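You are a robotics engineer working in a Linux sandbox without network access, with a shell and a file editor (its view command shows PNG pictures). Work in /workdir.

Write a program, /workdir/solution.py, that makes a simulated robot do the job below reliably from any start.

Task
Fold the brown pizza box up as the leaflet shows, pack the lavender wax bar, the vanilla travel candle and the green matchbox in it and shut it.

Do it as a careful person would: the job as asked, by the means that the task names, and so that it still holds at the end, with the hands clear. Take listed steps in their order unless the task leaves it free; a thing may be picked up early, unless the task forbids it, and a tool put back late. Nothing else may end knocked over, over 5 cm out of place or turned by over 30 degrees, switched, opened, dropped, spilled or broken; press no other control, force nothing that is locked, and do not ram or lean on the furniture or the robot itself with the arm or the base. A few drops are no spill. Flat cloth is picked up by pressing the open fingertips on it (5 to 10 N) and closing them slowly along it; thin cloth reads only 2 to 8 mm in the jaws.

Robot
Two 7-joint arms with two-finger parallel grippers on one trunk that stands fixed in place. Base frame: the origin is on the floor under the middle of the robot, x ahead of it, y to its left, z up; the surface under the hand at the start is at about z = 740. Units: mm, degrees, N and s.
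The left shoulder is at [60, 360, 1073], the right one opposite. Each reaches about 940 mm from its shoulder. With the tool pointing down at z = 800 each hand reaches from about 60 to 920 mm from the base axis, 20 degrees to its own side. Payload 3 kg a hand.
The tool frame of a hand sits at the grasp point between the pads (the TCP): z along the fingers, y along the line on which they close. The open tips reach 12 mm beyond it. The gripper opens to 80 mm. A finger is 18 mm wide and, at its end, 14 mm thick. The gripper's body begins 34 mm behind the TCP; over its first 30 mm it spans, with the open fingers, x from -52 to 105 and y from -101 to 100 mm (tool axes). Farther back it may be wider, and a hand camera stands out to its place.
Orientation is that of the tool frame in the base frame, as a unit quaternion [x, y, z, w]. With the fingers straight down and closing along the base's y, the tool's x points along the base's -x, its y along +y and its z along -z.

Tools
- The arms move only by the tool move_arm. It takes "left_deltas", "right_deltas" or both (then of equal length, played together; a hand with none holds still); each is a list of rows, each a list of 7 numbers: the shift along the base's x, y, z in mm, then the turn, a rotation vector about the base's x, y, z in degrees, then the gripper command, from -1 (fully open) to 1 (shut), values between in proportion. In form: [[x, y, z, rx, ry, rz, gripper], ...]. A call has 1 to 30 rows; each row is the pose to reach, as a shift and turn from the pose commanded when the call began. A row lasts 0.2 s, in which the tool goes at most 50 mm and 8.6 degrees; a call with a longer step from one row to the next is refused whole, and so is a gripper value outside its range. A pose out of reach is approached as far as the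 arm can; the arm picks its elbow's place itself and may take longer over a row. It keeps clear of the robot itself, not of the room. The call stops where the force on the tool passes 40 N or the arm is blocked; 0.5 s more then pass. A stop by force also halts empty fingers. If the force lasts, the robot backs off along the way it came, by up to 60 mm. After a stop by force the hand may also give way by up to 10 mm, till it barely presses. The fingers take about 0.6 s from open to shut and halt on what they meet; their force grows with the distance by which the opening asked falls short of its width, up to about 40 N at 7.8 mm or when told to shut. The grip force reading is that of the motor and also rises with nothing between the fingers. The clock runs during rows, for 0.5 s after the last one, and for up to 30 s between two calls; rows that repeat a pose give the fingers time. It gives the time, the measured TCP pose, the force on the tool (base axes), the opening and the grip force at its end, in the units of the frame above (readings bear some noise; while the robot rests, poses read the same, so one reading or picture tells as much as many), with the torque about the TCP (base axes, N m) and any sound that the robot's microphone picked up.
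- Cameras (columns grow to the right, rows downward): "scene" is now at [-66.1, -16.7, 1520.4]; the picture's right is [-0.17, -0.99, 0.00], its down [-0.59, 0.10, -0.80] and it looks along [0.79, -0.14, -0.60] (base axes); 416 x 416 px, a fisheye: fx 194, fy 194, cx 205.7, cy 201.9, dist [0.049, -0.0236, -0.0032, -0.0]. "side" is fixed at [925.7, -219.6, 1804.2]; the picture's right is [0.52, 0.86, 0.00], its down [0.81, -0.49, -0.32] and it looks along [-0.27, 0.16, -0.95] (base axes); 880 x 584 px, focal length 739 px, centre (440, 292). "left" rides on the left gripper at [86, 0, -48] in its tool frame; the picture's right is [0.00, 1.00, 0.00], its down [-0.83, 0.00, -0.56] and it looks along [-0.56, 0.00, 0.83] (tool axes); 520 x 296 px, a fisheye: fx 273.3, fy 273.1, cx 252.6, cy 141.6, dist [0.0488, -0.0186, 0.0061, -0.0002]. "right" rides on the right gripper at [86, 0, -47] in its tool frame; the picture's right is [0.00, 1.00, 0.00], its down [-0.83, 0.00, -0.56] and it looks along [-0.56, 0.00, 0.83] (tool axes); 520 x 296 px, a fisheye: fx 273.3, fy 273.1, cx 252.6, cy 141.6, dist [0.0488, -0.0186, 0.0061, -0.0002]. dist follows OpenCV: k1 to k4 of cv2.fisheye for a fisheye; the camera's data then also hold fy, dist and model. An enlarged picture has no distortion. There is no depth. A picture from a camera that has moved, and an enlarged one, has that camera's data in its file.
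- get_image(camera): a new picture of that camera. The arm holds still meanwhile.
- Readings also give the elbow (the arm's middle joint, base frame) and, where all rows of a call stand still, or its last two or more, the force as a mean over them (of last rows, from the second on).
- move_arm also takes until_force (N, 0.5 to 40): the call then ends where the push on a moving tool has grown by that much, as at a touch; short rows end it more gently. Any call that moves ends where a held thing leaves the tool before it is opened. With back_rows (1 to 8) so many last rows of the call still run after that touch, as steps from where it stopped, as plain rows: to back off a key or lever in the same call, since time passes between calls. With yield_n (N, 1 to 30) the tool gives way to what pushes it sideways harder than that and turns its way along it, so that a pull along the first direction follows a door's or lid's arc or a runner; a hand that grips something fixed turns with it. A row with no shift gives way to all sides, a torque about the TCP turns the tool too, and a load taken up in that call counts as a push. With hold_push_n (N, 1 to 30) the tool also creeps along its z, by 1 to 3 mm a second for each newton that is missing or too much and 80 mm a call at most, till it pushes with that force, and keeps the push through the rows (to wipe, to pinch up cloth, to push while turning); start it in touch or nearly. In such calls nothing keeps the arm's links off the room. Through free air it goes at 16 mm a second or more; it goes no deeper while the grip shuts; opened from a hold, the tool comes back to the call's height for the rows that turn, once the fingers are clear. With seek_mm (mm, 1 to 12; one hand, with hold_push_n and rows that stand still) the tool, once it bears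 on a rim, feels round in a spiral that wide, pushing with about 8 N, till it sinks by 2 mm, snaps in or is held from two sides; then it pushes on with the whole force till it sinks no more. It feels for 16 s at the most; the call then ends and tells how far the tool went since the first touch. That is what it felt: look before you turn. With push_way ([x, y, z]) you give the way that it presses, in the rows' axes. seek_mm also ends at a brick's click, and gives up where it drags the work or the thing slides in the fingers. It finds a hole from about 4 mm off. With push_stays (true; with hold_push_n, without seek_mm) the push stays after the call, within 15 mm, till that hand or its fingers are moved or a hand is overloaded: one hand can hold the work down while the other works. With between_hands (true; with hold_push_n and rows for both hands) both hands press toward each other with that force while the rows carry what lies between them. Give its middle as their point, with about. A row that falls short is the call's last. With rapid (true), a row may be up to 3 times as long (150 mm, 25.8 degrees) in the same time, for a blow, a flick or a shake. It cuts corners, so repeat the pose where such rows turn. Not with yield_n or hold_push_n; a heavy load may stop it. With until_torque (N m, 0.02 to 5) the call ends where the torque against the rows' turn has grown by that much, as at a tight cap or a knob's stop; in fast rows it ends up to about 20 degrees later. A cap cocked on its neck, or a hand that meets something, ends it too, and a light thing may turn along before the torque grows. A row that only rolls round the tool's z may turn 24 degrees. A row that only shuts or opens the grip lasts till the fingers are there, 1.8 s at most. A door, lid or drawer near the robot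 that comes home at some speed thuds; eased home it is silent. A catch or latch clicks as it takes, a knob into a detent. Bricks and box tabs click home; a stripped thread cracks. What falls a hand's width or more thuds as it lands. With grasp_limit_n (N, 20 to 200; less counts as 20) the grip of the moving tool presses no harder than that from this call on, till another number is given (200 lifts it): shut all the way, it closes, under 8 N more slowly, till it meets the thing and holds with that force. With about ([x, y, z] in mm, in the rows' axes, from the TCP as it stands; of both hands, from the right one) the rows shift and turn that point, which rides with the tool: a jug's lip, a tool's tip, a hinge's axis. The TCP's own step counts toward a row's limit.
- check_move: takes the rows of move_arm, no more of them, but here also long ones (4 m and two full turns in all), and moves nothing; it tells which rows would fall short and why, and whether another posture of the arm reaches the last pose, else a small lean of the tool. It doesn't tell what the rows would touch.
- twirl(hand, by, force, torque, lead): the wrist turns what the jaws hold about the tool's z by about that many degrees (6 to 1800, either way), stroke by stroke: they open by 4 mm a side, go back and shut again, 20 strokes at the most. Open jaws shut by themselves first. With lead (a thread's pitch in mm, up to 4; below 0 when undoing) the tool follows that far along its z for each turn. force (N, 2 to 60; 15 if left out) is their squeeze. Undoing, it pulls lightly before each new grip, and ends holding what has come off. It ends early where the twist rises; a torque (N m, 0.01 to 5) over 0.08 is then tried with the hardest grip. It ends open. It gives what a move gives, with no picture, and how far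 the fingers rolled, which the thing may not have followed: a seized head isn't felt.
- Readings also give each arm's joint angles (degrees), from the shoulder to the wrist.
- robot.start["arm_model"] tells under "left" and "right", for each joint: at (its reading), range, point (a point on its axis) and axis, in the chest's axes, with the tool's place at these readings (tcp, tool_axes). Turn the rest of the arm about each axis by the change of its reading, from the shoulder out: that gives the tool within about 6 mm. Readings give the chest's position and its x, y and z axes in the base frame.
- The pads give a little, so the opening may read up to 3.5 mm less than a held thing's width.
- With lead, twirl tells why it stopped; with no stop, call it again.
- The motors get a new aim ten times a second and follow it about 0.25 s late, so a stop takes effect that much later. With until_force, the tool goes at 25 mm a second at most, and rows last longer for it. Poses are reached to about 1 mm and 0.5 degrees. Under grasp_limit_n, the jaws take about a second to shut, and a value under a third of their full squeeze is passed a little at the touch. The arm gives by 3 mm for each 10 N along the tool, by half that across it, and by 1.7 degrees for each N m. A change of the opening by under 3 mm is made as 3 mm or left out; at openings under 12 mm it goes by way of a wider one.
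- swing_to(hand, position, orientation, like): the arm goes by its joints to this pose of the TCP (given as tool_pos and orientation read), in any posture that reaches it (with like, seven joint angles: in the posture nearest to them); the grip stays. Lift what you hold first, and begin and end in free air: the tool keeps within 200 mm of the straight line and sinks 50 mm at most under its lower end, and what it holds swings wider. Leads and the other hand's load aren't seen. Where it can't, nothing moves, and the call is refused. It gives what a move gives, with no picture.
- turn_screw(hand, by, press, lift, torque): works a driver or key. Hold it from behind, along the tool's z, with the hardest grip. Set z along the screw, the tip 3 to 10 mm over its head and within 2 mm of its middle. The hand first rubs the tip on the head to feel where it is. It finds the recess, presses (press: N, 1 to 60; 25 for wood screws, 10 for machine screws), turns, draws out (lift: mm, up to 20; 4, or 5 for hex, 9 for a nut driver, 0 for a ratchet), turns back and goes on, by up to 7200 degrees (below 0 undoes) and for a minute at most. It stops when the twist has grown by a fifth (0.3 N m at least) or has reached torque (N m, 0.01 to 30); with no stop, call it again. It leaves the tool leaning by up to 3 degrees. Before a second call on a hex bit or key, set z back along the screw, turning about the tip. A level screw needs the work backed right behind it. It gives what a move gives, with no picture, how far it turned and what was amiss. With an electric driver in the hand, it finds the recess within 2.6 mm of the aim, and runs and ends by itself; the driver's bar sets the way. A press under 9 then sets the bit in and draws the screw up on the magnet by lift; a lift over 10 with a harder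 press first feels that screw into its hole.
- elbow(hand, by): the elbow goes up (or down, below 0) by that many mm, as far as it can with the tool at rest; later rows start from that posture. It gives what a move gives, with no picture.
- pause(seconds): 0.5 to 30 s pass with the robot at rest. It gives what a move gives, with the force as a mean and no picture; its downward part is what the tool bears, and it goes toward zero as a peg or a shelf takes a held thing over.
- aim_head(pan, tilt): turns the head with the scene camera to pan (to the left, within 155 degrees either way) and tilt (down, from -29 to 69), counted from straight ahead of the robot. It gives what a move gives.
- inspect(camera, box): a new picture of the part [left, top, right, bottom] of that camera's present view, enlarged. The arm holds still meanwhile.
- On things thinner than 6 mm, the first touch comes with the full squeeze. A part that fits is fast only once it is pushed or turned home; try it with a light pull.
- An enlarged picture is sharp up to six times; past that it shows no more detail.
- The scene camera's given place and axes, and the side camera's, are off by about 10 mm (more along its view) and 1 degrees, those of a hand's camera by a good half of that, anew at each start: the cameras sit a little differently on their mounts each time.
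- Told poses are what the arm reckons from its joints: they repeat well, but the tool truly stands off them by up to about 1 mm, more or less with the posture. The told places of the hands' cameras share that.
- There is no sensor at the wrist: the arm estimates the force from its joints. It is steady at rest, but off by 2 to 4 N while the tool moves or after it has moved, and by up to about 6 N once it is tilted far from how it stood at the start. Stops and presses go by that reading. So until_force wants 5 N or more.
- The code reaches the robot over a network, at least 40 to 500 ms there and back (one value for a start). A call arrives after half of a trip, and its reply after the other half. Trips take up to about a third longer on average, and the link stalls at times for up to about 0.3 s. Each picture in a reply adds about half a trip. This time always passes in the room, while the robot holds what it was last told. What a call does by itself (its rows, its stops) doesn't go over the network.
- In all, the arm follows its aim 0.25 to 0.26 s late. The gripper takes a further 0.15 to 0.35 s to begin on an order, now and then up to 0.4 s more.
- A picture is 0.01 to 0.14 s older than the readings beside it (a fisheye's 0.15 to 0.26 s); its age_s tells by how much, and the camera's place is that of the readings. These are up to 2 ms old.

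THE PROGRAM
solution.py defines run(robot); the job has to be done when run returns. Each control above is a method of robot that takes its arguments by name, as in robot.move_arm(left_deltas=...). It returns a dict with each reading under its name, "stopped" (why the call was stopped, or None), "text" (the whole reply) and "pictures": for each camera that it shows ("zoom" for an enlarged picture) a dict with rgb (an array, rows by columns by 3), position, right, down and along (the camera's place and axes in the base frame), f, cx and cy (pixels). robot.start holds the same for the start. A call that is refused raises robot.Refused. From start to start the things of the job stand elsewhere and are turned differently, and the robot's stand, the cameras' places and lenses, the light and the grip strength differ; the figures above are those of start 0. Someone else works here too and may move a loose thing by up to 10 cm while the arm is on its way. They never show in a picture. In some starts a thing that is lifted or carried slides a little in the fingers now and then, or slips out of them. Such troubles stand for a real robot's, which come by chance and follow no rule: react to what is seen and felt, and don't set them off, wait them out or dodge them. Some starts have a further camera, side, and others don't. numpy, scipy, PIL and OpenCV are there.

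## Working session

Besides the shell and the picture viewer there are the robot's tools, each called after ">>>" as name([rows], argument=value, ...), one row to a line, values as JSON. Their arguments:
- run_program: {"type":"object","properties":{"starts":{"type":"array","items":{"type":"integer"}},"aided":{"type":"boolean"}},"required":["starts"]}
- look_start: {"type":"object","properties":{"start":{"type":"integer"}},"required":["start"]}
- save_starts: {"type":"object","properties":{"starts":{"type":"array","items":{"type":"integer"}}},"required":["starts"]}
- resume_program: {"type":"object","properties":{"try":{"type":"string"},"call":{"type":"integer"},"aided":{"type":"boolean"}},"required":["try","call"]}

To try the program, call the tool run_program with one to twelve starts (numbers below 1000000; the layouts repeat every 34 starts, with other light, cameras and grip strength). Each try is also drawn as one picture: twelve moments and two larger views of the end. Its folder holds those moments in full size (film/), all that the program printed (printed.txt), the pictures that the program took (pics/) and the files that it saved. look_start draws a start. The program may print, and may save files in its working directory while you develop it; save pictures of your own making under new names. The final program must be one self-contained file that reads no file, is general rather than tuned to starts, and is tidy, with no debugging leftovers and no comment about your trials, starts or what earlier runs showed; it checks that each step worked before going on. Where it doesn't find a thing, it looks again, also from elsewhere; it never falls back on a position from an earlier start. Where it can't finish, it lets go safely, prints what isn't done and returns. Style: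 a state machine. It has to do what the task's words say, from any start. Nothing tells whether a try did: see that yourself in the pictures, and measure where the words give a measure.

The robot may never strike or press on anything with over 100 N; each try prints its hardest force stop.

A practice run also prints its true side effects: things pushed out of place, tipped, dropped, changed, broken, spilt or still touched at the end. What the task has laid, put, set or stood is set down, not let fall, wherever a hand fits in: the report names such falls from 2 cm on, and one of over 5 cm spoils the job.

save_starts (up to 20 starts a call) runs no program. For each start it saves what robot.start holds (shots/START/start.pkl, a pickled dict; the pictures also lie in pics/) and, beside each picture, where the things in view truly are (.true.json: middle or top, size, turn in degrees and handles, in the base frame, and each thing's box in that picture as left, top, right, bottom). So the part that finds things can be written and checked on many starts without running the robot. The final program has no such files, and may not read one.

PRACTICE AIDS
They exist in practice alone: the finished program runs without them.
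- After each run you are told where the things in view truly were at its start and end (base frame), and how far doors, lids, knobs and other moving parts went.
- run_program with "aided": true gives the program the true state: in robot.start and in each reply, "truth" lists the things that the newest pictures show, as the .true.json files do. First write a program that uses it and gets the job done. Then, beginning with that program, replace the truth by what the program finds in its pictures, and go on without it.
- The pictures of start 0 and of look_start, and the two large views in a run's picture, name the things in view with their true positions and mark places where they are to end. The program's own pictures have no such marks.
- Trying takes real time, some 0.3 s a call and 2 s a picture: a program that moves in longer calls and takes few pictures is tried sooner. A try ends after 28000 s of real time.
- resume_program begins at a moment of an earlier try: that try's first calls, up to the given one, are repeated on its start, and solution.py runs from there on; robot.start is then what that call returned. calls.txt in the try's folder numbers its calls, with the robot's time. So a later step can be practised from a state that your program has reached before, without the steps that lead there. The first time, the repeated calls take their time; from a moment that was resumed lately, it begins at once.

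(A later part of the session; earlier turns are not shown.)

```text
truly, at the end (base frame, mm): brown pizza box middle [562.0, 50.0, 741.0], turned -2.0 degrees; lavender wax bar middle [592.0, 60.0, 752.0], turned 89.0 degrees; brown pizza box inside top [562.0, 52.0, 743.0], turned -2.0 degrees; vanilla travel candle middle [527.0, 29.0, 754.0], turned 75.0 degrees; green matchbox middle [530.0, 91.0, 751.0], turned -92.0 degrees; brown pizza box wall top middle [559.0, -34.0, 790.0], turned to 88.7 degrees (shut 90.0, open 0.0); brown pizza box front wall middle [559.0, -37.0, 766.0], turned to 89.4 degrees (shut 90.0, open 0.0); brown pizza box lid flap middle [560.0, -25.0, 770.0], turned to 87.1 degrees (shut 90.0, open 0.0); brown pizza box inner wall middle [560.0, -30.0, 766.0], turned to 90.5 degrees (shut 90.0, open 0.0); brown pizza box right front ear middle [612.0, -35.0, 766.0], turned to 89.6 degrees (shut 90.0, open 0.0); brown pizza box left front ear middle [507.0, -32.0, 766.0], turned to 89.6 degrees (shut 90.0, open 0.0); brown pizza box back wall middle [565.0, 138.0, 766.0], turned to 87.4 degrees (shut 90.0, open 0.0); brown pizza box lid middle [562.0, 57.0, 790.0], turned to 92.5 degrees (shut 90.0, open 0.0); brown pizza box left back ear middle [510.0, 135.0, 766.0], turned to 89.4 degrees (shut 90.0, open 0.0); brown pizza box right back ear middle [619.0, 132.0, 766.0], turned to 89.4 degrees (shut 90.0, open 0.0); brown pizza box right lid wing middle [637.0, 52.0, 771.0], turned to 96.3 degrees (shut 90.0, open 0.0)
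truly, parts that move: brown pizza box left lid wing turns from 90 (shut) to 0 (open) degrees: 0 at the start, 0 to 161.4 on the way, 95.3 at the end; brown pizza box lid turns from 90 (shut) to 0 (open) degrees: -0 at the start, -0.5 to 92.5 on the way, 92.5 at the end; brown pizza box left back ear turns from 90 (shut) to 0 (open) degrees: 0 at the start, 0 to 154.1 on the way, 89.4 at the end; brown pizza box lid flap turns from 90 (shut) to 0 (open) degrees: 0 at the start, -0.1 to 104.6 on the way, 87.1 at the end; brown pizza box back wall turns from 90 (shut) to 0 (open) degrees: -0 at the start, -0.3 to 88.9 on the way, 87.4 at the end; brown pizza box left front ear turns from 90 (shut) to 0 (open) degrees: -0 at the start, -0 to 151.4 on the way, 89.6 at the end; brown pizza box right lid wing turns from 90 (shut) to 0 (open) degrees: 0 at the start, 0 to 163.4 on the way, 96.3 at the end; brown pizza box left side turns from 90 (shut) to 0 (open) degrees: 0 at the start, -0.1 to 128.6 on the way, 89.2 at the end
The box is folded, packed and shut.

start 51: the program ran to its end; ended at 1011 s after 616 calls; force stops 0; side effects: none; picture: runs/071_start51/film.png
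truly, at the start (base frame, mm): brown pizza box middle [671.0, 39.0, 741.0], turned 14.0 degrees; lavender wax bar middle [669.0, -281.0, 749.0], turned 39.0 degrees; brown pizza box inside top [671.0, 41.0, 743.0], turned 14.0 degrees; vanilla travel candle middle [544.0, -216.0, 751.0], turned -90.0 degrees; green matchbox middle [753.0, -389.0, 748.0], turned -81.0 degrees; brown pizza box left back ear middle [542.0, 121.0, 741.0], turned to 0.0 degrees (shut 90.0, open 0.0); brown pizza box left side middle [569.0, 14.0, 741.0], turned to 0.0 degrees (shut 90.0, open 0.0); brown pizza box left lid wing middle [525.0, 229.0, 741.0], turned to 0.0 degrees (shut 90.0, open 0.0); brown pizza box left front ear middle [596.0, -95.0, 741.0], turned to -0.0 degrees (shut 90.0, open 0.0); brown pizza box back wall middle [644.0, 147.0, 741.0], turned to -0.0 degrees (shut 90.0, open 0.0); brown pizza box lid middle [619.0, 249.0, 741.0], turned to 0.0 degrees (shut 90.0, open 0.0); brown pizza box front wall middle [698.0, -68.0, 741.0], turned to -0.0 degrees (shut 90.0, open 0.0); brown pizza box wall top middle [705.0, -95.0, 741.0], turned to -0.0 degrees (shut 90.0, open 0.0)
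truly, at the end (base frame, mm): brown pizza box middle [615.0, 50.0, 741.0], turned -2.0 degrees; lavender wax bar middle [646.0, 60.0, 752.0], turned 88.0 degrees; brown pizza box inside top [615.0, 52.0, 743.0], turned -2.0 degrees; vanilla travel candle middle [582.0, 29.0, 754.0], turned 178.0 degrees; green matchbox middle [583.0, 90.0, 751.0], turned -92.0 degrees; brown pizza box wall top middle [612.0, -34.0, 790.0], turned to 88.9 degrees (shut 90.0, open 0.0); brown pizza box front wall middle [612.0, -37.0, 766.0], turned to 89.4 degrees (shut 90.0, open 0.0); brown pizza box lid flap middle [612.0, -25.0, 769.0], turned to 86.8 degrees (shut 90.0, open 0.0); brown pizza box inner wall middle [612.0, -30.0, 766.0], turned to 90.2 degrees (shut 90.0, open 0.0); brown pizza box right front ear middle [664.0, -35.0, 766.0], turned to 89.6 degrees (shut 90.0, open 0.0); brown pizza box left front ear middle [559.0, -31.0, 766.0], turned to 89.6 degrees (shut 90.0, open 0.0); brown pizza box back wall middle [619.0, 138.0, 766.0], turned to 87.4 degrees (shut 90.0, open 0.0); brown pizza box lid middle [615.0, 57.0, 789.0], turned to 92.8 degrees (shut 90.0, open 0.0); brown pizza box left back ear middle [564.0, 136.0, 766.0], turned to 89.4 degrees (shut 90.0, open 0.0); brown pizza box right back ear middle [673.0, 131.0, 766.0], turned to 89.4 degrees (shut 90.0, open 0.0); brown pizza box right lid wing middle [690.0, 51.0, 771.0], turned to 96.4 degrees (shut 90.0, open 0.0)
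truly, parts that move: brown pizza box left back ear turns from 90 (shut) to 0 (open) degrees: 0 at the start, 0 to 156.5 on the way, 89.4 at the end; brown pizza box left side turns from 90 (shut) to 0 (open) degrees: 0 at the start, -0.3 to 129.9 on the way, 89.2 at the end; brown pizza box left lid wing turns from 90 (shut) to 0 (open) degrees: 0 at the start, 0 to 161.4 on the way, 95.4 at the end; brown pizza box left front ear turns from 90 (shut) to 0 (open) degrees: -0 at the start, -0 to 149.1 on the way, 89.6 at the end; brown pizza box back wall turns from 90 (shut) to 0 (open) degrees: -0 at the start, -0.2 to 90.4 on the way, 87.4 at the end; brown pizza box lid turns from 90 (shut) to 0 (open) degrees: 0 at the start, -0.5 to 92.8 on the way, 92.8 at the end; brown pizza box front wall turns from 90 (shut) to 0 (open) degrees: -0 at the start, -0.3 to 90.5 on the way, 89.4 at the end; brown pizza box wall top turns from 90 (shut) to 0 (open) degrees: -0 at the start, -0.1 to 98.4 on the way, 88.9 at the end
The box is folded, packed and shut.

start 18: the program ran to its end; ended at 1042 s after 614 calls; force stops 0; side effects: none; picture: runs/071_start18/film.png
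truly, at the start (base frame, mm): brown pizza box middle [602.0, -46.0, 741.0], turned -8.0 degrees; lavender wax bar middle [586.0, -279.0, 749.0], turned 157.0 degrees; brown pizza box inside top [602.0, -44.0, 743.0], turned -8.0 degrees; vanilla travel candle middle [584.0, -390.0, 751.0], turned -88.0 degrees; green matchbox middle [715.0, -315.0, 748.0], turned 162.0 degrees; brown pizza box right lid wing middle [726.0, 158.0, 741.0], turned to 0.0 degrees (shut 90.0, open 0.0); brown pizza box lid middle [631.0, 168.0, 741.0], turned to 0.0 degrees (shut 90.0, open 0.0); brown pizza box right back ear middle [721.0, 49.0, 741.0], turned to 0.0 degrees (shut 90.0, open 0.0); brown pizza box back wall middle [617.0, 64.0, 741.0], turned to -0.0 degrees (shut 90.0, open 0.0); brown pizza box lid flap middle [644.0, 268.0, 741.0], turned to 0.0 degrees (shut 90.0, open 0.0); brown pizza box left lid wing middle [537.0, 184.0, 741.0], turned to 0.0 degrees (shut 90.0, open 0.0); brown pizza box left back ear middle [512.0, 77.0, 741.0], turned to 0.0 degrees (shut 90.0, open 0.0); brown pizza box left front ear middle [482.0, -143.0, 741.0], turned to -0.0 degrees (shut 90.0, open 0.0); brown pizza box inner wall middle [579.0, -210.0, 741.0], turned to 0.0 degrees (shut 90.0, open 0.0); brown pizza box right side middle [706.0, -60.0, 741.0], turned to 0.0 degrees (shut 90.0, open 0.0); brown pizza box wall top middle [583.0, -183.0, 741.0], turned to -0.0 degrees (shut 90.0, open 0.0)
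truly, at the end (base frame, mm): brown pizza box middle [568.0, 48.0, 741.0], turned -2.0 degrees; lavender wax bar middle [599.0, 59.0, 752.0], turned 88.0 degrees; brown pizza box inside top [568.0, 50.0, 743.0], turned -2.0 degrees; vanilla travel candle middle [534.0, 26.0, 754.0], turned -180.0 degrees; green matchbox middle [537.0, 88.0, 751.0], turned 88.0 degrees; brown pizza box wall top middle [565.0, -36.0, 790.0], turned to 87.8 degrees (shut 90.0, open 0.0); brown pizza box front wall middle [565.0, -39.0, 766.0], turned to 89.4 degrees (shut 90.0, open 0.0); brown pizza box lid flap middle [565.0, -27.0, 770.0], turned to 87.2 degrees (shut 90.0, open 0.0); brown pizza box inner wall middle [565.0, -32.0, 766.0], turned to 91.3 degrees (shut 90.0, open 0.0); brown pizza box right front ear middle [618.0, -37.0, 766.0], turned to 89.6 degrees (shut 90.0, open 0.0); brown pizza box left front ear middle [513.0, -34.0, 766.0], turned to 89.6 degrees (shut 90.0, open 0.0); brown pizza box back wall middle [571.0, 136.0, 766.0], turned to 87.5 degrees (shut 90.0, open 0.0); brown pizza box lid middle [568.0, 55.0, 790.0], turned to 92.4 degrees (shut 90.0, open 0.0); brown pizza box left back ear middle [516.0, 133.0, 766.0], turned to 89.8 degrees (shut 90.0, open 0.0); brown pizza box right back ear middle [626.0, 129.0, 766.0], turned to 90.4 degrees (shut 90.0, open 0.0); brown pizza box right side middle [650.0, 45.0, 766.0], turned to 89.2 degrees (shut 90.0, open 0.0)
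truly, parts that move: brown pizza box right lid wing turns from 90 (shut) to 0 (open) degrees: 0 at the start, 0 to 162.3 on the way, 96 at the end; brown pizza box lid turns from 90 (shut) to 0 (open) degrees: 0 at the start, -0.5 to 92.4 on the way, 92.4 at the end; brown pizza box right back ear turns from 90 (shut) to 0 (open) degrees: 0 at the start, -2.6 to 155.7 on the way, 90.4 at the end; brown pizza box back wall turns from 90 (shut) to 0 (open) degrees: -0 at the start, -0.3 to 90.5 on the way, 87.5 at the end; brown pizza box lid flap turns from 90 (shut) to 0 (open) degrees: 0 at the start, 0 to 107.3 on the way, 87.2 at the end; brown pizza box left lid wing turns from 90 (shut) to 0 (open) degrees: 0 at the start, 0 to 159.8 on the way, 94.5 at the end; brown pizza box left back ear turns from 90 (shut) to 0 (open) degrees: 0 at the start, 0 to 155.6 on the way, 89.8 at the end; brown pizza box left front ear turns from 90 (shut) to 0 (open) degrees: -0 at the start, -0 to 148.6 on the way, 89.6 at the end
The box is folded, packed and shut.

start 21: the program ran to its end; ended at 1117 s after 651 calls; force stops 3, the hardest at 43 N; side effects: none; picture: runs/071_start21/film.png
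truly, at the start (base frame, mm): brown pizza box middle [641.0, -113.0, 741.0], turned 11.0 degrees; lavender wax bar middle [703.0, -373.0, 749.0], turned 15.0 degrees; brown pizza box inside top [641.0, -111.0, 743.0], turned 11.0 degrees; vanilla travel candle middle [543.0, -348.0, 751.0], turned 96.0 degrees; green matchbox middle [816.0, -238.0, 748.0], turned -147.0 degrees; brown pizza box left front ear middle [559.0, -243.0, 741.0], turned to -0.0 degrees (shut 90.0, open 0.0); brown pizza box back wall middle [620.0, -4.0, 741.0], turned to -0.0 degrees (shut 90.0, open 0.0); brown pizza box lid middle [600.0, 99.0, 741.0], turned to 0.0 degrees (shut 90.0, open 0.0); brown pizza box left back ear middle [516.0, -25.0, 741.0], turned to 0.0 degrees (shut 90.0, open 0.0); brown pizza box left lid wing middle [505.0, 84.0, 741.0], turned to 0.0 degrees (shut 90.0, open 0.0); brown pizza box right back ear middle [723.0, 15.0, 741.0], turned to 0.0 degrees (shut 90.0, open 0.0); brown pizza box right lid wing middle [693.0, 121.0, 741.0], turned to 0.0 degrees (shut 90.0, open 0.0); brown pizza box left side middle [537.0, -133.0, 741.0], turned to 0.0 degrees (shut 90.0, open 0.0); brown pizza box inner wall middle [673.0, -275.0, 741.0], turned to 0.0 degrees (shut 90.0, open 0.0); brown pizza box wall top middle [667.0, -249.0, 741.0], turned to -0.0 degrees (shut 90.0, open 0.0); brown pizza box lid flap middle [580.0, 198.0, 741.0], turned to 0.0 degrees (shut 90.0, open 0.0)
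truly, at the end (base frame, mm): brown pizza box middle [631.0, 48.0, 741.0], turned -5.0 degrees; lavender wax bar middle [661.0, 56.0, 752.0], turned 85.0 degrees; brown pizza box inside top [631.0, 50.0, 743.0], turned -5.0 degrees; vanilla travel candle middle [595.0, 28.0, 754.0], turned 6.0 degrees; green matchbox middle [602.0, 90.0, 751.0], turned -96.0 degrees; brown pizza box lid flap middle [624.0, -25.0, 808.0], turned to 88.4 degrees (shut 90.0, open 0.0); brown pizza box wall top middle [623.0, -35.0, 789.0], turned to 92.7 degrees (shut 90.0, open 0.0); brown pizza box front wall middle [623.0, -38.0, 766.0], turned to 89.4 degrees (shut 90.0, open 0.0); brown pizza box right front ear middle [675.0, -40.0, 766.0], turned to 89.6 degrees (shut 90.0, open 0.0); brown pizza box inner wall middle [624.0, -31.0, 766.0], turned to 86.5 degrees (shut 90.0, open 0.0); brown pizza box left front ear middle [571.0, -30.0, 766.0], turned to 89.6 degrees (shut 90.0, open 0.0); brown pizza box lid middle [632.0, 58.0, 808.0], turned to 80.5 degrees (shut 90.0, open 0.0); brown pizza box back wall middle [640.0, 136.0, 766.0], turned to 86.1 degrees (shut 90.0, open 0.0); brown pizza box right lid wing middle [706.0, 44.0, 791.0], turned to 95.3 degrees (shut 90.0, open 0.0); brown pizza box left back ear middle [585.0, 136.0, 766.0], turned to 89.3 degrees (shut 90.0, open 0.0); brown pizza box left lid wing middle [556.0, 58.0, 791.0], turned to 93.8 degrees (shut 90.0, open 0.0)
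truly, parts that move: brown pizza box left front ear turns from 90 (shut) to 0 (open) degrees: -0 at the start, -0 to 146.5 on the way, 89.6 at the end; brown pizza box back wall turns from 90 (shut) to 0 (open) degrees: -0 at the start, -0.4 to 90.6 on the way, 86.1 at the end; brown pizza box lid turns from 90 (shut) to 0 (open) degrees: 0 at the start, -0.5 to 80.5 on the way, 80.5 at the end; brown pizza box left back ear turns from 90 (shut) to 0 (open) degrees: 0 at the start, 0 to 156.7 on the way, 89.3 at the end; brown pizza box left lid wing turns from 90 (shut) to 0 (open) degrees: 0 at the start, 0 to 158.9 on the way, 93.8 at the end; brown pizza box right back ear turns from 90 (shut) to 0 (open) degrees: 0 at the start, -3.8 to 155.1 on the way, 89.3 at the end; brown pizza box right lid wing turns from 90 (shut) to 0 (open) degrees: 0 at the start, 0 to 161.4 on the way, 95.3 at the end; brown pizza box left side turns from 90 (shut) to 0 (open) degrees: 0 at the start, -0.1 to 129.7 on the way, 89.6 at the end
shutting the lid: stopped in row 15 (left hand): the force on the tool passed its limit at 43 N
shutting the lid: stopped in row 14 (left hand): the force on the tool passed its limit at 41 N
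shutting the lid: stopped in row 11 (left hand): the force on the tool passed its limit at 40 N
Stopped: could not shut the lid. Not done: shutting the lid

start 22: the program ran to its end; ended at 963 s after 600 calls; force stops 0; side effects: none; picture: runs/071_start22/film.png
truly, at the start (base frame, mm): brown pizza box middle [639.0, 37.0, 741.0], turned 11.0 degrees; lavender wax bar middle [755.0, -343.0, 749.0], turned -101.0 degrees; brown pizza box inside top [639.0, 39.0, 743.0], turned 11.0 degrees; vanilla travel candle middle [650.0, -362.0, 751.0], turned -59.0 degrees; green matchbox middle [746.0, -196.0, 748.0], turned -45.0 degrees; brown pizza box left side middle [535.0, 17.0, 741.0], turned to 0.0 degrees (shut 90.0, open 0.0); brown pizza box left back ear middle [515.0, 126.0, 741.0], turned to 0.0 degrees (shut 90.0, open 0.0); brown pizza box back wall middle [618.0, 146.0, 741.0], turned to -0.0 degrees (shut 90.0, open 0.0); brown pizza box left front ear middle [557.0, -93.0, 741.0], turned to -0.0 degrees (shut 90.0, open 0.0); brown pizza box left lid wing middle [504.0, 235.0, 741.0], turned to 0.0 degrees (shut 90.0, open 0.0); brown pizza box lid middle [598.0, 250.0, 741.0], turned to 0.0 degrees (shut 90.0, open 0.0); brown pizza box front wall middle [660.0, -71.0, 741.0], turned to -0.0 degrees (shut 90.0, open 0.0); brown pizza box wall top middle [665.0, -98.0, 741.0], turned to -0.0 degrees (shut 90.0, open 0.0); brown pizza box right side middle [743.0, 57.0, 741.0], turned to 0.0 degrees (shut 90.0, open 0.0); brown pizza box right back ear middle [722.0, 166.0, 741.0], turned to 0.0 degrees (shut 90.0, open 0.0); brown pizza box inner wall middle [670.0, -125.0, 741.0], turned to 0.0 degrees (shut 90.0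, open 0.0)
truly, at the end (base frame, mm): brown pizza box middle [610.0, 49.0, 741.0], turned -4.0 degrees; lavender wax bar middle [642.0, 59.0, 752.0], turned -93.0 degrees; brown pizza box inside top [611.0, 51.0, 743.0], turned -4.0 degrees; vanilla travel candle middle [576.0, 28.0, 754.0], turned -152.0 degrees; green matchbox middle [580.0, 89.0, 751.0], turned -93.0 degrees; brown pizza box wall top middle [605.0, -34.0, 790.0], turned to 88.3 degrees (shut 90.0, open 0.0); brown pizza box front wall middle [605.0, -37.0, 766.0], turned to 89.4 degrees (shut 90.0, open 0.0); brown pizza box lid flap middle [606.0, -26.0, 769.0], turned to 86.7 degrees (shut 90.0, open 0.0); brown pizza box inner wall middle [605.0, -30.0, 766.0], turned to 90.8 degrees (shut 90.0, open 0.0); brown pizza box right front ear middle [658.0, -37.0, 766.0], turned to 89.6 degrees (shut 90.0, open 0.0); brown pizza box left front ear middle [553.0, -31.0, 766.0], turned to 89.6 degrees (shut 90.0, open 0.0); brown pizza box back wall middle [616.0, 137.0, 766.0], turned to 87.4 degrees (shut 90.0, open 0.0); brown pizza box lid middle [611.0, 56.0, 789.0], turned to 92.9 degrees (shut 90.0, open 0.0); brown pizza box left back ear middle [561.0, 136.0, 766.0], turned to 89.4 degrees (shut 90.0, open 0.0); brown pizza box right back ear middle [671.0, 129.0, 766.0], turned to 89.4 degrees (shut 90.0, open 0.0); brown pizza box right lid wing middle [685.0, 48.0, 770.0], turned to 97.0 degrees (shut 90.0, open 0.0)
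truly, parts that move: brown pizza box left side turns from 90 (shut) to 0 (open) degrees: 0 at the start, -0.3 to 127.7 on the way, 89.1 at the end; brown pizza box left back ear turns from 90 (shut) to 0 (open) degrees: 0 at the start, 0 to 154.5 on the way, 89.4 at the end; brown pizza box back wall turns from 90 (shut) to 0 (open) degrees: -0 at the start, -0.4 to 90.5 on the way, 87.4 at the end; brown pizza box left front ear turns from 90 (shut) to 0 (open) degrees: -0 at the start, -0 to 147.5 on the way, 89.6 at the end; brown pizza box left lid wing turns from 90 (shut) to 0 (open) degrees: 0 at the start, 0 to 161 on the way, 95.1 at the end; brown pizza box lid turns from 90 (shut) to 0 (open) degrees: 0 at the start, -0.6 to 92.9 on the way, 92.9 at the end; brown pizza box front wall turns from 90 (shut) to 0 (open) degrees: -0 at the start, -0.3 to 90.5 on the way, 89.4 at the end; brown pizza box wall top turns from 90 (shut) to 0 (open) degrees: -0 at the start, -0.3 to 98 on the way, 88.3 at the end
The box is folded, packed and shut.

start 24: the program ran to its end; ended at 1255 s after 609 calls; force stops 0; side effects: none; picture: runs/071_start24/film.png
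truly, at the start (base frame, mm): brown pizza box middle [711.0, 31.0, 741.0], turned -7.0 degrees; lavender wax bar middle [781.0, -315.0, 749.0], turned 170.0 degrees; brown pizza box inside top [711.0, 33.0, 743.0], turned -7.0 degrees; vanilla travel candle middle [760.0, -419.0, 751.0], turned 101.0 degrees; green matchbox middle [639.0, -280.0, 748.0], turned 154.0 degrees; brown pizza box left side middle [606.0, 44.0, 741.0], turned to 0.0 degrees (shut 90.0, open 0.0); brown pizza box left front ear middle [592.0, -68.0, 741.0], turned to -0.0 degrees (shut 90.0, open 0.0); brown pizza box left back ear middle [620.0, 153.0, 741.0], turned to 0.0 degrees (shut 90.0, open 0.0); brown pizza box inner wall middle [691.0, -133.0, 741.0], turned to 0.0 degrees (shut 90.0, open 0.0)
truly, at the end (base frame, mm): brown pizza box middle [663.0, 46.0, 741.0], turned -3.0 degrees; lavender wax bar middle [696.0, 59.0, 752.0], turned 88.0 degrees; brown pizza box inside top [663.0, 48.0, 743.0], turned -3.0 degrees; vanilla travel candle middle [630.0, 25.0, 754.0], turned 9.0 degrees; green matchbox middle [632.0, 88.0, 751.0], turned 88.0 degrees; brown pizza box wall top middle [659.0, -37.0, 790.0], turned to 88.1 degrees (shut 90.0, open 0.0); brown pizza box front wall middle [659.0, -40.0, 766.0], turned to 89.4 degrees (shut 90.0, open 0.0); brown pizza box lid flap middle [660.0, -29.0, 770.0], turned to 87.1 degrees (shut 90.0, open 0.0); brown pizza box inner wall middle [659.0, -33.0, 766.0], turned to 91.0 degrees (shut 90.0, open 0.0); brown pizza box right front ear middle [712.0, -39.0, 766.0], turned to 89.6 degrees (shut 90.0, open 0.0); brown pizza box left front ear middle [607.0, -34.0, 766.0], turned to 89.6 degrees (shut 90.0, open 0.0); brown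 pizza box back wall middle [668.0, 134.0, 766.0], turned to 87.4 degrees (shut 90.0, open 0.0); brown pizza box lid middle [664.0, 54.0, 790.0], turned to 92.5 degrees (shut 90.0, open 0.0); brown pizza box left back ear middle [613.0, 133.0, 766.0], turned to 89.4 degrees (shut 90.0, open 0.0); brown pizza box right back ear middle [722.0, 127.0, 766.0], turned to 89.4 degrees (shut 90.0, open 0.0); brown pizza box right lid wing middle [739.0, 47.0, 771.0], turned to 95.5 degrees (shut 90.0, open 0.0)
truly, parts that move: brown pizza box left side turns from 90 (shut) to 0 (open) degrees: 0 at the start, -0.4 to 129 on the way, 89.1 at the end; brown pizza box left front ear turns from 90 (shut) to 0 (open) degrees: -0 at the start, -0 to 149 on the way, 89.6 at the end; brown pizza box left back ear turns from 90 (shut) to 0 (open) degrees: 0 at the start, 0 to 154.6 on the way, 89.4 at the end; brown pizza box inner wall turns from 90 (shut) to 0 (open) degrees: 0 at the start, 0 to 110.6 on the way, 91 at the end; brown pizza box left lid wing turns from 90 (shut) to 0 (open) degrees: 0 at the start, 0 to 159.7 on the way, 94.5 at the end; brown pizza box wall top turns from 90 (shut) to 0 (open) degrees: -0 at the start, -0.1 to 98.3 on the way, 88.1 at the end; brown pizza box front wall turns from 90 (shut) to 0 (open) degrees: -0 at the start, -0.1 to 90.5 on the way, 89.4 at the end; brown pizza box lid turns from 90 (shut) to 0 (open) degrees: 0 at the start, -0.6 to 92.5 on the way, 92.5 at the end
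The box is folded, packed and shut.

start 26: the program ran to its end; ended at 1006 s after 619 calls; force stops 0; side effects: none; picture: runs/071_start26/film.png
truly, at the start (base frame, mm): brown pizza box middle [572.0, -54.0, 741.0], turned 12.0 degrees; lavender wax bar middle [715.0, -268.0, 749.0], turned -160.0 degrees; brown pizza box inside top [572.0, -52.0, 743.0], turned 12.0 degrees; vanilla travel candle middle [705.0, -387.0, 751.0], turned 72.0 degrees; green matchbox middle [522.0, -300.0, 748.0], turned 127.0 degrees; brown pizza box right side middle [676.0, -31.0, 741.0], turned to 0.0 degrees (shut 90.0, open 0.0); brown pizza box right back ear middle [652.0, 77.0, 741.0], turned to 0.0 degrees (shut 90.0, open 0.0); brown pizza box back wall middle [549.0, 55.0, 741.0], turned to -0.0 degrees (shut 90.0, open 0.0); brown pizza box front wall middle [596.0, -162.0, 741.0], turned to -0.0 degrees (shut 90.0, open 0.0); brown pizza box right front ear middle [699.0, -141.0, 741.0], turned to -0.0 degrees (shut 90.0, open 0.0); brown pizza box left side middle [469.0, -76.0, 741.0], turned to 0.0 degrees (shut 90.0, open 0.0); brown pizza box left back ear middle [446.0, 32.0, 741.0], turned to 0.0 degrees (shut 90.0, open 0.0); brown pizza box right lid wing middle [619.0, 181.0, 741.0], turned to 0.0 degrees (shut 90.0, open 0.0); brown pizza box lid middle [526.0, 158.0, 741.0], turned to -0.0 degrees (shut 90.0, open 0.0); brown pizza box wall top middle [602.0, -189.0, 741.0], turned to -0.0 degrees (shut 90.0, open 0.0); brown pizza box inner wall middle [607.0, -215.0, 741.0], turned to 0.0 degrees (shut 90.0, open 0.0)
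truly, at the end (base frame, mm): brown pizza box middle [563.0, 49.0, 741.0], turned -2.0 degrees; lavender wax bar middle [594.0, 60.0, 752.0], turned -92.0 degrees; brown pizza box inside top [563.0, 51.0, 743.0], turned -2.0 degrees; vanilla travel candle middle [528.0, 28.0, 754.0], turned -19.0 degrees; green matchbox middle [531.0, 89.0, 751.0], turned 88.0 degrees; brown pizza box wall top middle [560.0, -34.0, 790.0], turned to 88.9 degrees (shut 90.0, open 0.0); brown pizza box lid flap middle [560.0, -26.0, 771.0], turned to 87.2 degrees (shut 90.0, open 0.0); brown pizza box front wall middle [559.0, -38.0, 766.0], turned to 89.4 degrees (shut 90.0, open 0.0); brown pizza box inner wall middle [560.0, -30.0, 766.0], turned to 90.2 degrees (shut 90.0, open 0.0); brown pizza box right front ear middle [612.0, -36.0, 766.0], turned to 89.6 degrees (shut 90.0, open 0.0); brown pizza box left front ear middle [507.0, -32.0, 766.0], turned to 89.6 degrees (shut 90.0, open 0.0); brown pizza box lid middle [563.0, 56.0, 790.0], turned to 92.4 degrees (shut 90.0, open 0.0); brown pizza box back wall middle [566.0, 137.0, 766.0], turned to 87.4 degrees (shut 90.0, open 0.0); brown pizza box left back ear middle [511.0, 135.0, 766.0], turned to 89.4 degrees (shut 90.0, open 0.0); brown pizza box right side middle [645.0, 46.0, 766.0], turned to 89.2 degrees (shut 90.0, open 0.0); brown pizza box left lid wing middle [487.0, 56.0, 771.0], turned to 94.3 degrees (shut 90.0, open 0.0)
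truly, parts that move: brown pizza box right side turns from 90 (shut) to 0 (open) degrees: 0 at the start, 0 to 136.5 on the way, 89.2 at the end; brown pizza box right back ear turns from 90 (shut) to 0 (open) degrees: 0 at the start, -2.9 to 156.6 on the way, 89.4 at the end; brown pizza box back wall turns from 90 (shut) to 0 (open) degrees: -0 at the start, -0.2 to 90.5 on the way, 87.4 at the end; brown pizza box front wall turns from 90 (shut) to 0 (open) degrees: -0 at the start, -0.3 to 90.5 on the way, 89.4 at the end; brown pizza box right front ear turns from 90 (shut) to 0 (open) degrees: -0 at the start, -2.7 to 148.3 on the way, 89.6 at the end; brown pizza box left side turns from 90 (shut) to 0 (open) degrees: 0 at the start, -0.2 to 129.7 on the way, 89.1 at the end; brown pizza box left back ear turns from 90 (shut) to 0 (open) degrees: 0 at the start, 0 to 155.1 on the way, 89.4 at the end; brown pizza box right lid wing turns from 90 (shut) to 0 (open) degrees: 0 at the start, 0 to 162 on the way, 95.7 at the end
packing the goods: stopped in row 8 (right hand): the held thing left the tool
The box is folded, packed and shut.
```

```bash
cd /workdir; cat runs/071_start40/printed.txt | tail; tail -5 runs/071_start40/trace.txt | cut -c1-200; tail -4 runs/071_start40/calls.txt | cut -c1-200; ls -la --time-style=full-iso runs/071_start40 | tail -12; echo; for s in 42 44 26; do echo == $s; sed -n '/BACK_WALL seen/,$p' runs/071_start$s/trace.txt | grep -v ' true ' | cut -c1-170 | head -16; done
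```

```text
folding the lid's wings up: stopped in row 3 (left hand): the force on the tool passed its limit at 40 N
450       true 551.0 9.0 1.0 | 90 89 91 90 90 90 89 88 91 95 97 0 -0 0
490 FLAP seen 549.5 10.0 0.6 | 91 90 88 88 85 90 91 93 90 96 98 29 -1 1 0.6s (np.float64(0.9686064880123356), [])
490      true 549.0 10.0 1.0 | 90 89 91 90 90 90 89 88 91 95 97 30 -0 0
517 FLAP seen 548.1 8.2 0.7 | 91 90 88 88 85 90 91 93 90 95 98 61 -1 1 0.6s (np.float64(0.9663201909454604), [])
517      true 548.0 8.0 1.0 | 89 89 91 90 90 90 89 88 91 95 97 62 -0 0
522 807.7 s move_arm
523 810.4 s move_arm
524 811.2 s elbow
525 816.9 s move_arm
-rw-r--r--   1 agent agent 1448616 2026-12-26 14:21:39.289970226 +0000 look16.pkl
-rw-r--r--   1 agent agent 1448572 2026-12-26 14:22:20.813736282 +0000 look17.pkl
-rw-r--r--   1 agent agent 1448572 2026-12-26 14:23:09.776296678 +0000 look18.pkl
-rw-r--r--   1 agent agent 1448560 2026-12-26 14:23:38.291688781 +0000 look19.pkl
-rw-r--r--   1 agent agent 1448560 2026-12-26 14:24:39.651948443 +0000 look20.pkl
-rw-r--r--   1 agent agent 1448572 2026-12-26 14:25:29.526443458 +0000 look21.pkl
-rw-r--r--   1 agent agent 1448565 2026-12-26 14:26:22.717418302 +0000 look22.pkl
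-rw-r--r--   1 agent agent 1448565 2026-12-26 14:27:05.386433324 +0000 look23.pkl
drwxr-xr-x   2 agent agent    4096 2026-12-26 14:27:04.642981443 +0000 pics
-rw-r--r--   1 agent agent     105 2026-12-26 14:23:27.322238667 +0000 printed.txt
-rw-r--r--   1 agent agent   70642 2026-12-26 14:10:41.421100031 +0000 solution.py
-rw-r--r--   1 agent agent    4451 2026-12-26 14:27:05.402247175 +0000 trace.txt

== 42
512 BACK_WALL seen 564.2 50.7 0.2 | 90 91 83 89 88 90 91 91 90 95 98 62 0 0 0.2s (np.float64(0.9687238405175644), [])
537 BACK_WALL seen 566.1 51.1 0.2 | 91 90 84 89 88 90 91 91 90 97 98 61 37 -1 1.2s (np.float64(0.9663338458503389), [])
   goods lavender ([717.5, -319.4], 67.0, 0.81) ([723.0, -325.0, 749.0], -113.0, 0)
   close lavender ([722.0, -324.9], 67.0, 0.98) ([723.0, -325.0, 749.0], -113.0, 0)
549 PACK seen 566.2 51.3 0.2 | 91 90 85 89 88 90 91 90 90 99 98 61 37 -0 0.1s (np.float64(0.9695516887138607), [])
   goods lavender ([738.0, -255.2], 67.5, 0.83) ([744.0, -261.0, 749.0], -111.0, 0)
   close lavender ([742.5, -259.7], 69.0, 0.99) ([744.0, -261.0, 749.0], -111.0, 0)
567 PACK seen 568.8 50.8 0.5 | 91 90 85 88 88 90 91 90 90 99 98 60 36 0 0.1s (np.float64(0.9729491545504165), [])
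   packed lavender ([598.3, 59.8], 90.5, 0.96) ([598.0, 61.0, 752.0], -89.0, 0)
   goods vanilla  ([627.5, -411.7], 0.0, 0.73) ([631.0, -417.0, 751.0], 172.0, 0)
   close vanilla  ([631.0, -415.2], 0.0, 1.0) ([631.0, -417.0, 751.0], 172.0, 0)
585 PACK seen 568.9 51.0 0.6 | 90 90 85 88 88 90 91 88 90 99 98 60 36 0 0.1s (np.float64(0.9721625678982624), [])
   packed lavender ([597.9, 59.5], 90.5, 0.96) ([598.0, 61.0, 752.0], -89.0, 0)
   packed vanilla  ([532.9, 28.5], 0.0, 0.96) ([533.0, 29.0, 754.0], 82.0, 0)
   goods green ma ([597.5, -311.0], 37.0, 0.72) ([598.0, -315.0, 748.0], 36.0, 0)
   close green ma ([599.0, -313.0], 36.0, 0.97) ([598.0, -315.0, 748.0], 36.0, 0)
== 44
506 BACK_WALL seen 613.6 49.8 0.1 | 90 91 83 89 90 90 90 94 90 98 98 62 -0 0 0.1s (np.float64(0.9648066121746487), [])
530 BACK_WALL seen 613.8 49.4 0.2 | 91 90 84 89 90 90 91 94 90 100 98 61 35 -0 1.3s (np.float64(0.9752724418842249), [])
   goods lavender ([574.8, -293.1], 28.5, 0.79) ([579.0, -298.0, 749.0], -151.0, 0)
   close lavender ([577.3, -297.6], 28.5, 0.98) ([579.0, -298.0, 749.0], -151.0, 0)
542 PACK seen 613.8 49.3 0.2 | 91 90 85 89 90 90 91 94 90 100 97 61 34 1 0.2s (np.float64(0.9724508623632951), [])
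   goods lavender ([535.8, -388.7], 77.0, 0.86) ([539.0, -394.0, 749.0], -102.0, 0)
   close lavender ([537.8, -394.2], 78.5, 0.97) ([539.0, -394.0, 749.0], -102.0, 0)
560 PACK seen 614.5 49.5 0.3 | 91 90 85 89 90 90 91 94 90 101 97 60 34 1 0.1s (np.float64(0.973390050530487), [])
   packed lavender ([644.5, 58.0], 89.5, 0.96) ([645.0, 60.0, 752.0], -90.0, 0)
   goods vanilla  ([694.8, -244.0], 0.0, 0.69) ([700.0, -249.0, 751.0], 16.0, 0)
   close vanilla  ([698.8, -248.0], 0.0, 1.0) ([700.0, -249.0, 751.0], 16.0, 0)
578 PACK seen 614.5 49.4 0.3 | 91 90 85 89 90 90 91 93 90 101 97 60 33 2 0.1s (np.float64(0.9688674745663639), [])
   packed lavender ([644.0, 57.9], 89.5, 0.96) ([645.0, 60.0, 752.0], -90.0, 0)
   packed vanilla  ([578.5, 27.4], 0.0, 0.95) ([579.0, 28.0, 754.0], -74.0, 0)
   goods green ma ([820.8, -312.1], 113.0, 0.64) ([824.0, -316.0, 748.0], 111.0, 0)
   close green ma ([822.8, -315.1], 111.5, 0.97) ([824.0, -316.0, 748.0], 111.0, 0)
== 26
497 BACK_WALL seen 564.9 50.6 0.6 | 90 91 85 89 88 90 91 94 90 95 97 63 0 -0 0.2s (np.float64(0.9673172842312366), [])
522 BACK_WALL seen 565.3 50.4 0.9 | 91 90 86 89 88 90 91 94 90 97 96 60 35 0 1.2s (np.float64(0.9749258126555562), [])
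   goods lavender ([712.2, -264.6], 20.5, 0.81) ([715.0, -268.0, 749.0], -160.0, 0)
   close lavender ([714.2, -268.1], 20.5, 0.99) ([715.0, -268.0, 749.0], -160.0, 0)
540 PACK seen 566.3 50.2 1.0 | 91 90 86 89 88 90 91 93 90 99 96 60 34 1 0.1s (np.float64(0.9758616017100433), [])
   packed lavender ([594.8, 58.7], 91.5, 0.96) ([595.0, 62.0, 752.0], -89.0, 0)
   goods vanilla  ([706.2, -385.8], 0.0, 0.71) ([705.0, -387.0, 751.0], 72.0, 0)
   close vanilla  ([705.2, -386.8], 0.0, 1.0) ([705.0, -387.0, 751.0], 72.0, 0)
558 PACK seen 566.4 50.3 1.0 | 91 90 86 89 88 90 91 93 90 99 96 60 33 2 0.1s (np.float64(0.9738084880399994), [])
   packed lavender ([594.4, 58.8], 90.5, 0.96) ([595.0, 62.0, 752.0], -89.0, 0)
   packed vanilla  ([531.4, 26.8], 0.0, 0.95) ([530.0, 28.0, 754.0], -17.0, 0)
   goods green ma ([522.7, -298.2], 128.0, 0.75) ([522.0, -300.0, 748.0], 127.0, 0)
   close green ma ([521.2, -300.2], 127.5, 0.97) ([522.0, -300.0, 748.0], 127.0, 0)
  STOP 565 [('pack', 1274), ('carry', 1323)] stopped in row 8 (right hand): the held thing left the tool; the commanded pose is now the measured one
573 PACK seen 566.2 50.1 1.0 | 91 90 86 89 88 90 91 92 90 100 95 60 33 2 0.1s (np.float64(0.97443500545386), [])
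   packed lavender ([594.7, 59.1], 91.0, 0.97) ([595.0, 62.0, 752.0], -89.0, 0)
```

```bash
cd /workdir; sed -n '/LOCK_FRONT seen/,$p' runs/071_start21/trace.txt | grep -vE 'goods|close|packed' | cut -c1-190
```

```text
291 LOCK_FRONT seen 585.9 133.9 0.4 | 91 90 90 90 87 90 91 88 92 -0 0 -1 0 -0 2.2s (np.float64(0.9519793668501604), [])
291            true 586.0 135.0 0.0 | 90 89 91 91 90 90 89 88 91 0 0 0 -0 0
302 SHIFT seen 603.7 15.4 0.4 | 89 90 89 89 87 90 91 89 90 -1 0 -1 -0 0 0.2s (np.float64(0.981199920175114), [])
302       true 604.0 16.0 0.0 | 90 89 91 91 90 90 89 88 91 0 0 0 -0 0
331 WINGS seen 601.0 15.6 0.5 | 91 90 89 89 87 90 91 88 90 26 -0 -2 1 -0 0.7s (np.float64(0.9621819841766066), [])
331       true 601.0 16.0 0.0 | 89 89 91 91 90 90 89 88 91 28 0 0 -0 0
361 WINGS seen 597.7 14.6 0.6 | 91 90 90 89 86 90 91 88 90 95 -0 -2 0 -1 0.6s (np.float64(0.956060709201339), [])
361       true 598.0 15.0 1.0 | 89 89 91 90 90 90 89 88 91 94 0 0 -0 0
399 WINGS seen 597.4 12.6 0.8 | 91 90 90 89 86 90 91 88 90 95 28 -2 1 -1 0.6s (np.float64(0.960965443042297), [])
399       true 598.0 13.0 1.0 | 89 89 91 90 90 90 89 88 91 94 30 0 -0 0
429 WINGS seen 597.0 10.8 1.3 | 91 90 90 90 85 90 90 88 90 95 96 -2 0 -0 0.6s (np.float64(0.9533571688502652), [])
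429       true 597.0 11.0 1.0 | 89 89 91 90 90 90 89 88 91 94 96 0 -0 -0
469 FLAP seen 594.6 10.5 1.4 | 90 90 90 90 85 90 90 87 90 96 96 31 0 -0 0.6s (np.float64(0.9629785162699676), [])
469      true 595.0 10.0 1.0 | 89 89 91 90 90 90 89 88 91 94 96 32 -0 0
496 FLAP seen 592.3 9.6 1.6 | 91 90 90 90 85 90 90 88 90 96 96 62 -0 0 0.7s (np.float64(0.9526585305918596), [])
496      true 592.0 9.0 1.0 | 89 89 91 90 90 90 89 88 91 94 96 61 -0 0
507 BACK_WALL seen 613.4 50.5 0.0 | 90 90 90 90 85 90 90 88 90 94 96 63 -0 0 32.3s (np.float64(0.9698854772394554), [])
507           true 614.0 50.0 0.0 | 89 89 91 90 90 90 89 88 91 94 96 61 -0 0
532 BACK_WALL seen 615.3 50.1 -0.1 | 90 90 89 90 85 90 91 88 90 97 96 61 35 0 1.2s (np.float64(0.9677102978173987), [])
532           true 616.0 50.0 0.0 | 89 89 91 90 90 90 89 88 91 94 96 60 35 -0
550 PACK seen 617.1 49.5 0.2 | 90 90 89 90 85 90 91 87 90 98 95 60 34 1 0.1s (np.float64(0.9713383395551466), [])
550      true 618.0 50.0 0.0 | 89 89 91 90 90 90 89 88 91 94 96 60 35 -0
568 PACK seen 617.5 49.8 0.3 | 90 90 88 90 85 90 91 87 90 98 95 60 33 2 0.1s (np.float64(0.9684848399633461), [])
568      true 618.0 50.0 0.0 | 89 89 91 90 90 90 89 88 91 94 96 60 35 -0
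586 PACK seen 617.0 49.8 0.3 | 90 90 88 89 85 90 91 86 90 99 95 60 33 3 0.1s (np.float64(0.9674586045864889), [])
586      true 617.0 50.0 0.0 | 89 89 91 90 90 90 89 88 91 94 96 60 35 -0
614 SHUT_LID seen 619.2 48.8 -1.8 | 90 91 88 89 85 90 90 86 90 98 95 76 85 81 1.2s (np.float64(0.9864768420519491), [])
614          true 619.0 49.0 -2.0 | 89 89 89 89 90 90 89 88 91 94 95 88 86 80
  STOP 618 [('shut_lid', 1375)] stopped in row 15 (left hand): the force on the tool passed its limit at 43 N (the readings are from after the stop); the commanded pose is now the me
626 SHUT_LID seen 624.4 48.3 -3.3 | 90 91 88 89 85 90 88 86 90 98 95 88 86 81 1.2s (np.float64(0.9763015937867217), [])
626          true 625.0 49.0 -3.0 | 89 89 89 89 90 90 89 92 87 94 95 88 86 80
  STOP 630 [('shut_lid', 1375)] stopped in row 14 (left hand): the force on the tool passed its limit at 41 N (the readings are from after the stop); the commanded pose is now the me
638 SHUT_LID seen 629.0 47.7 -4.9 | 91 90 88 89 86 90 88 86 90 98 95 74 86 81 1.2s (np.float64(0.9731294862507754), [])
638          true 629.0 48.0 -5.0 | 90 90 89 89 90 90 89 93 86 94 95 88 86 80
  STOP 642 [('shut_lid', 1375)] stopped in row 11 (left hand): the force on the tool passed its limit at 40 N (the readings are from after the stop); the commanded pose is now the me
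650 SHUT_LID seen 630.9 47.8 -5.4 | 91 91 88 89 86 90 88 86 90 98 95 74 85 81 1.2s (np.float64(0.9790703926116512), [])
650          true 631.0 48.0 -5.0 | 90 90 89 89 90 90 89 93 86 94 95 88 86 80
calls 651 seconds 2123
```

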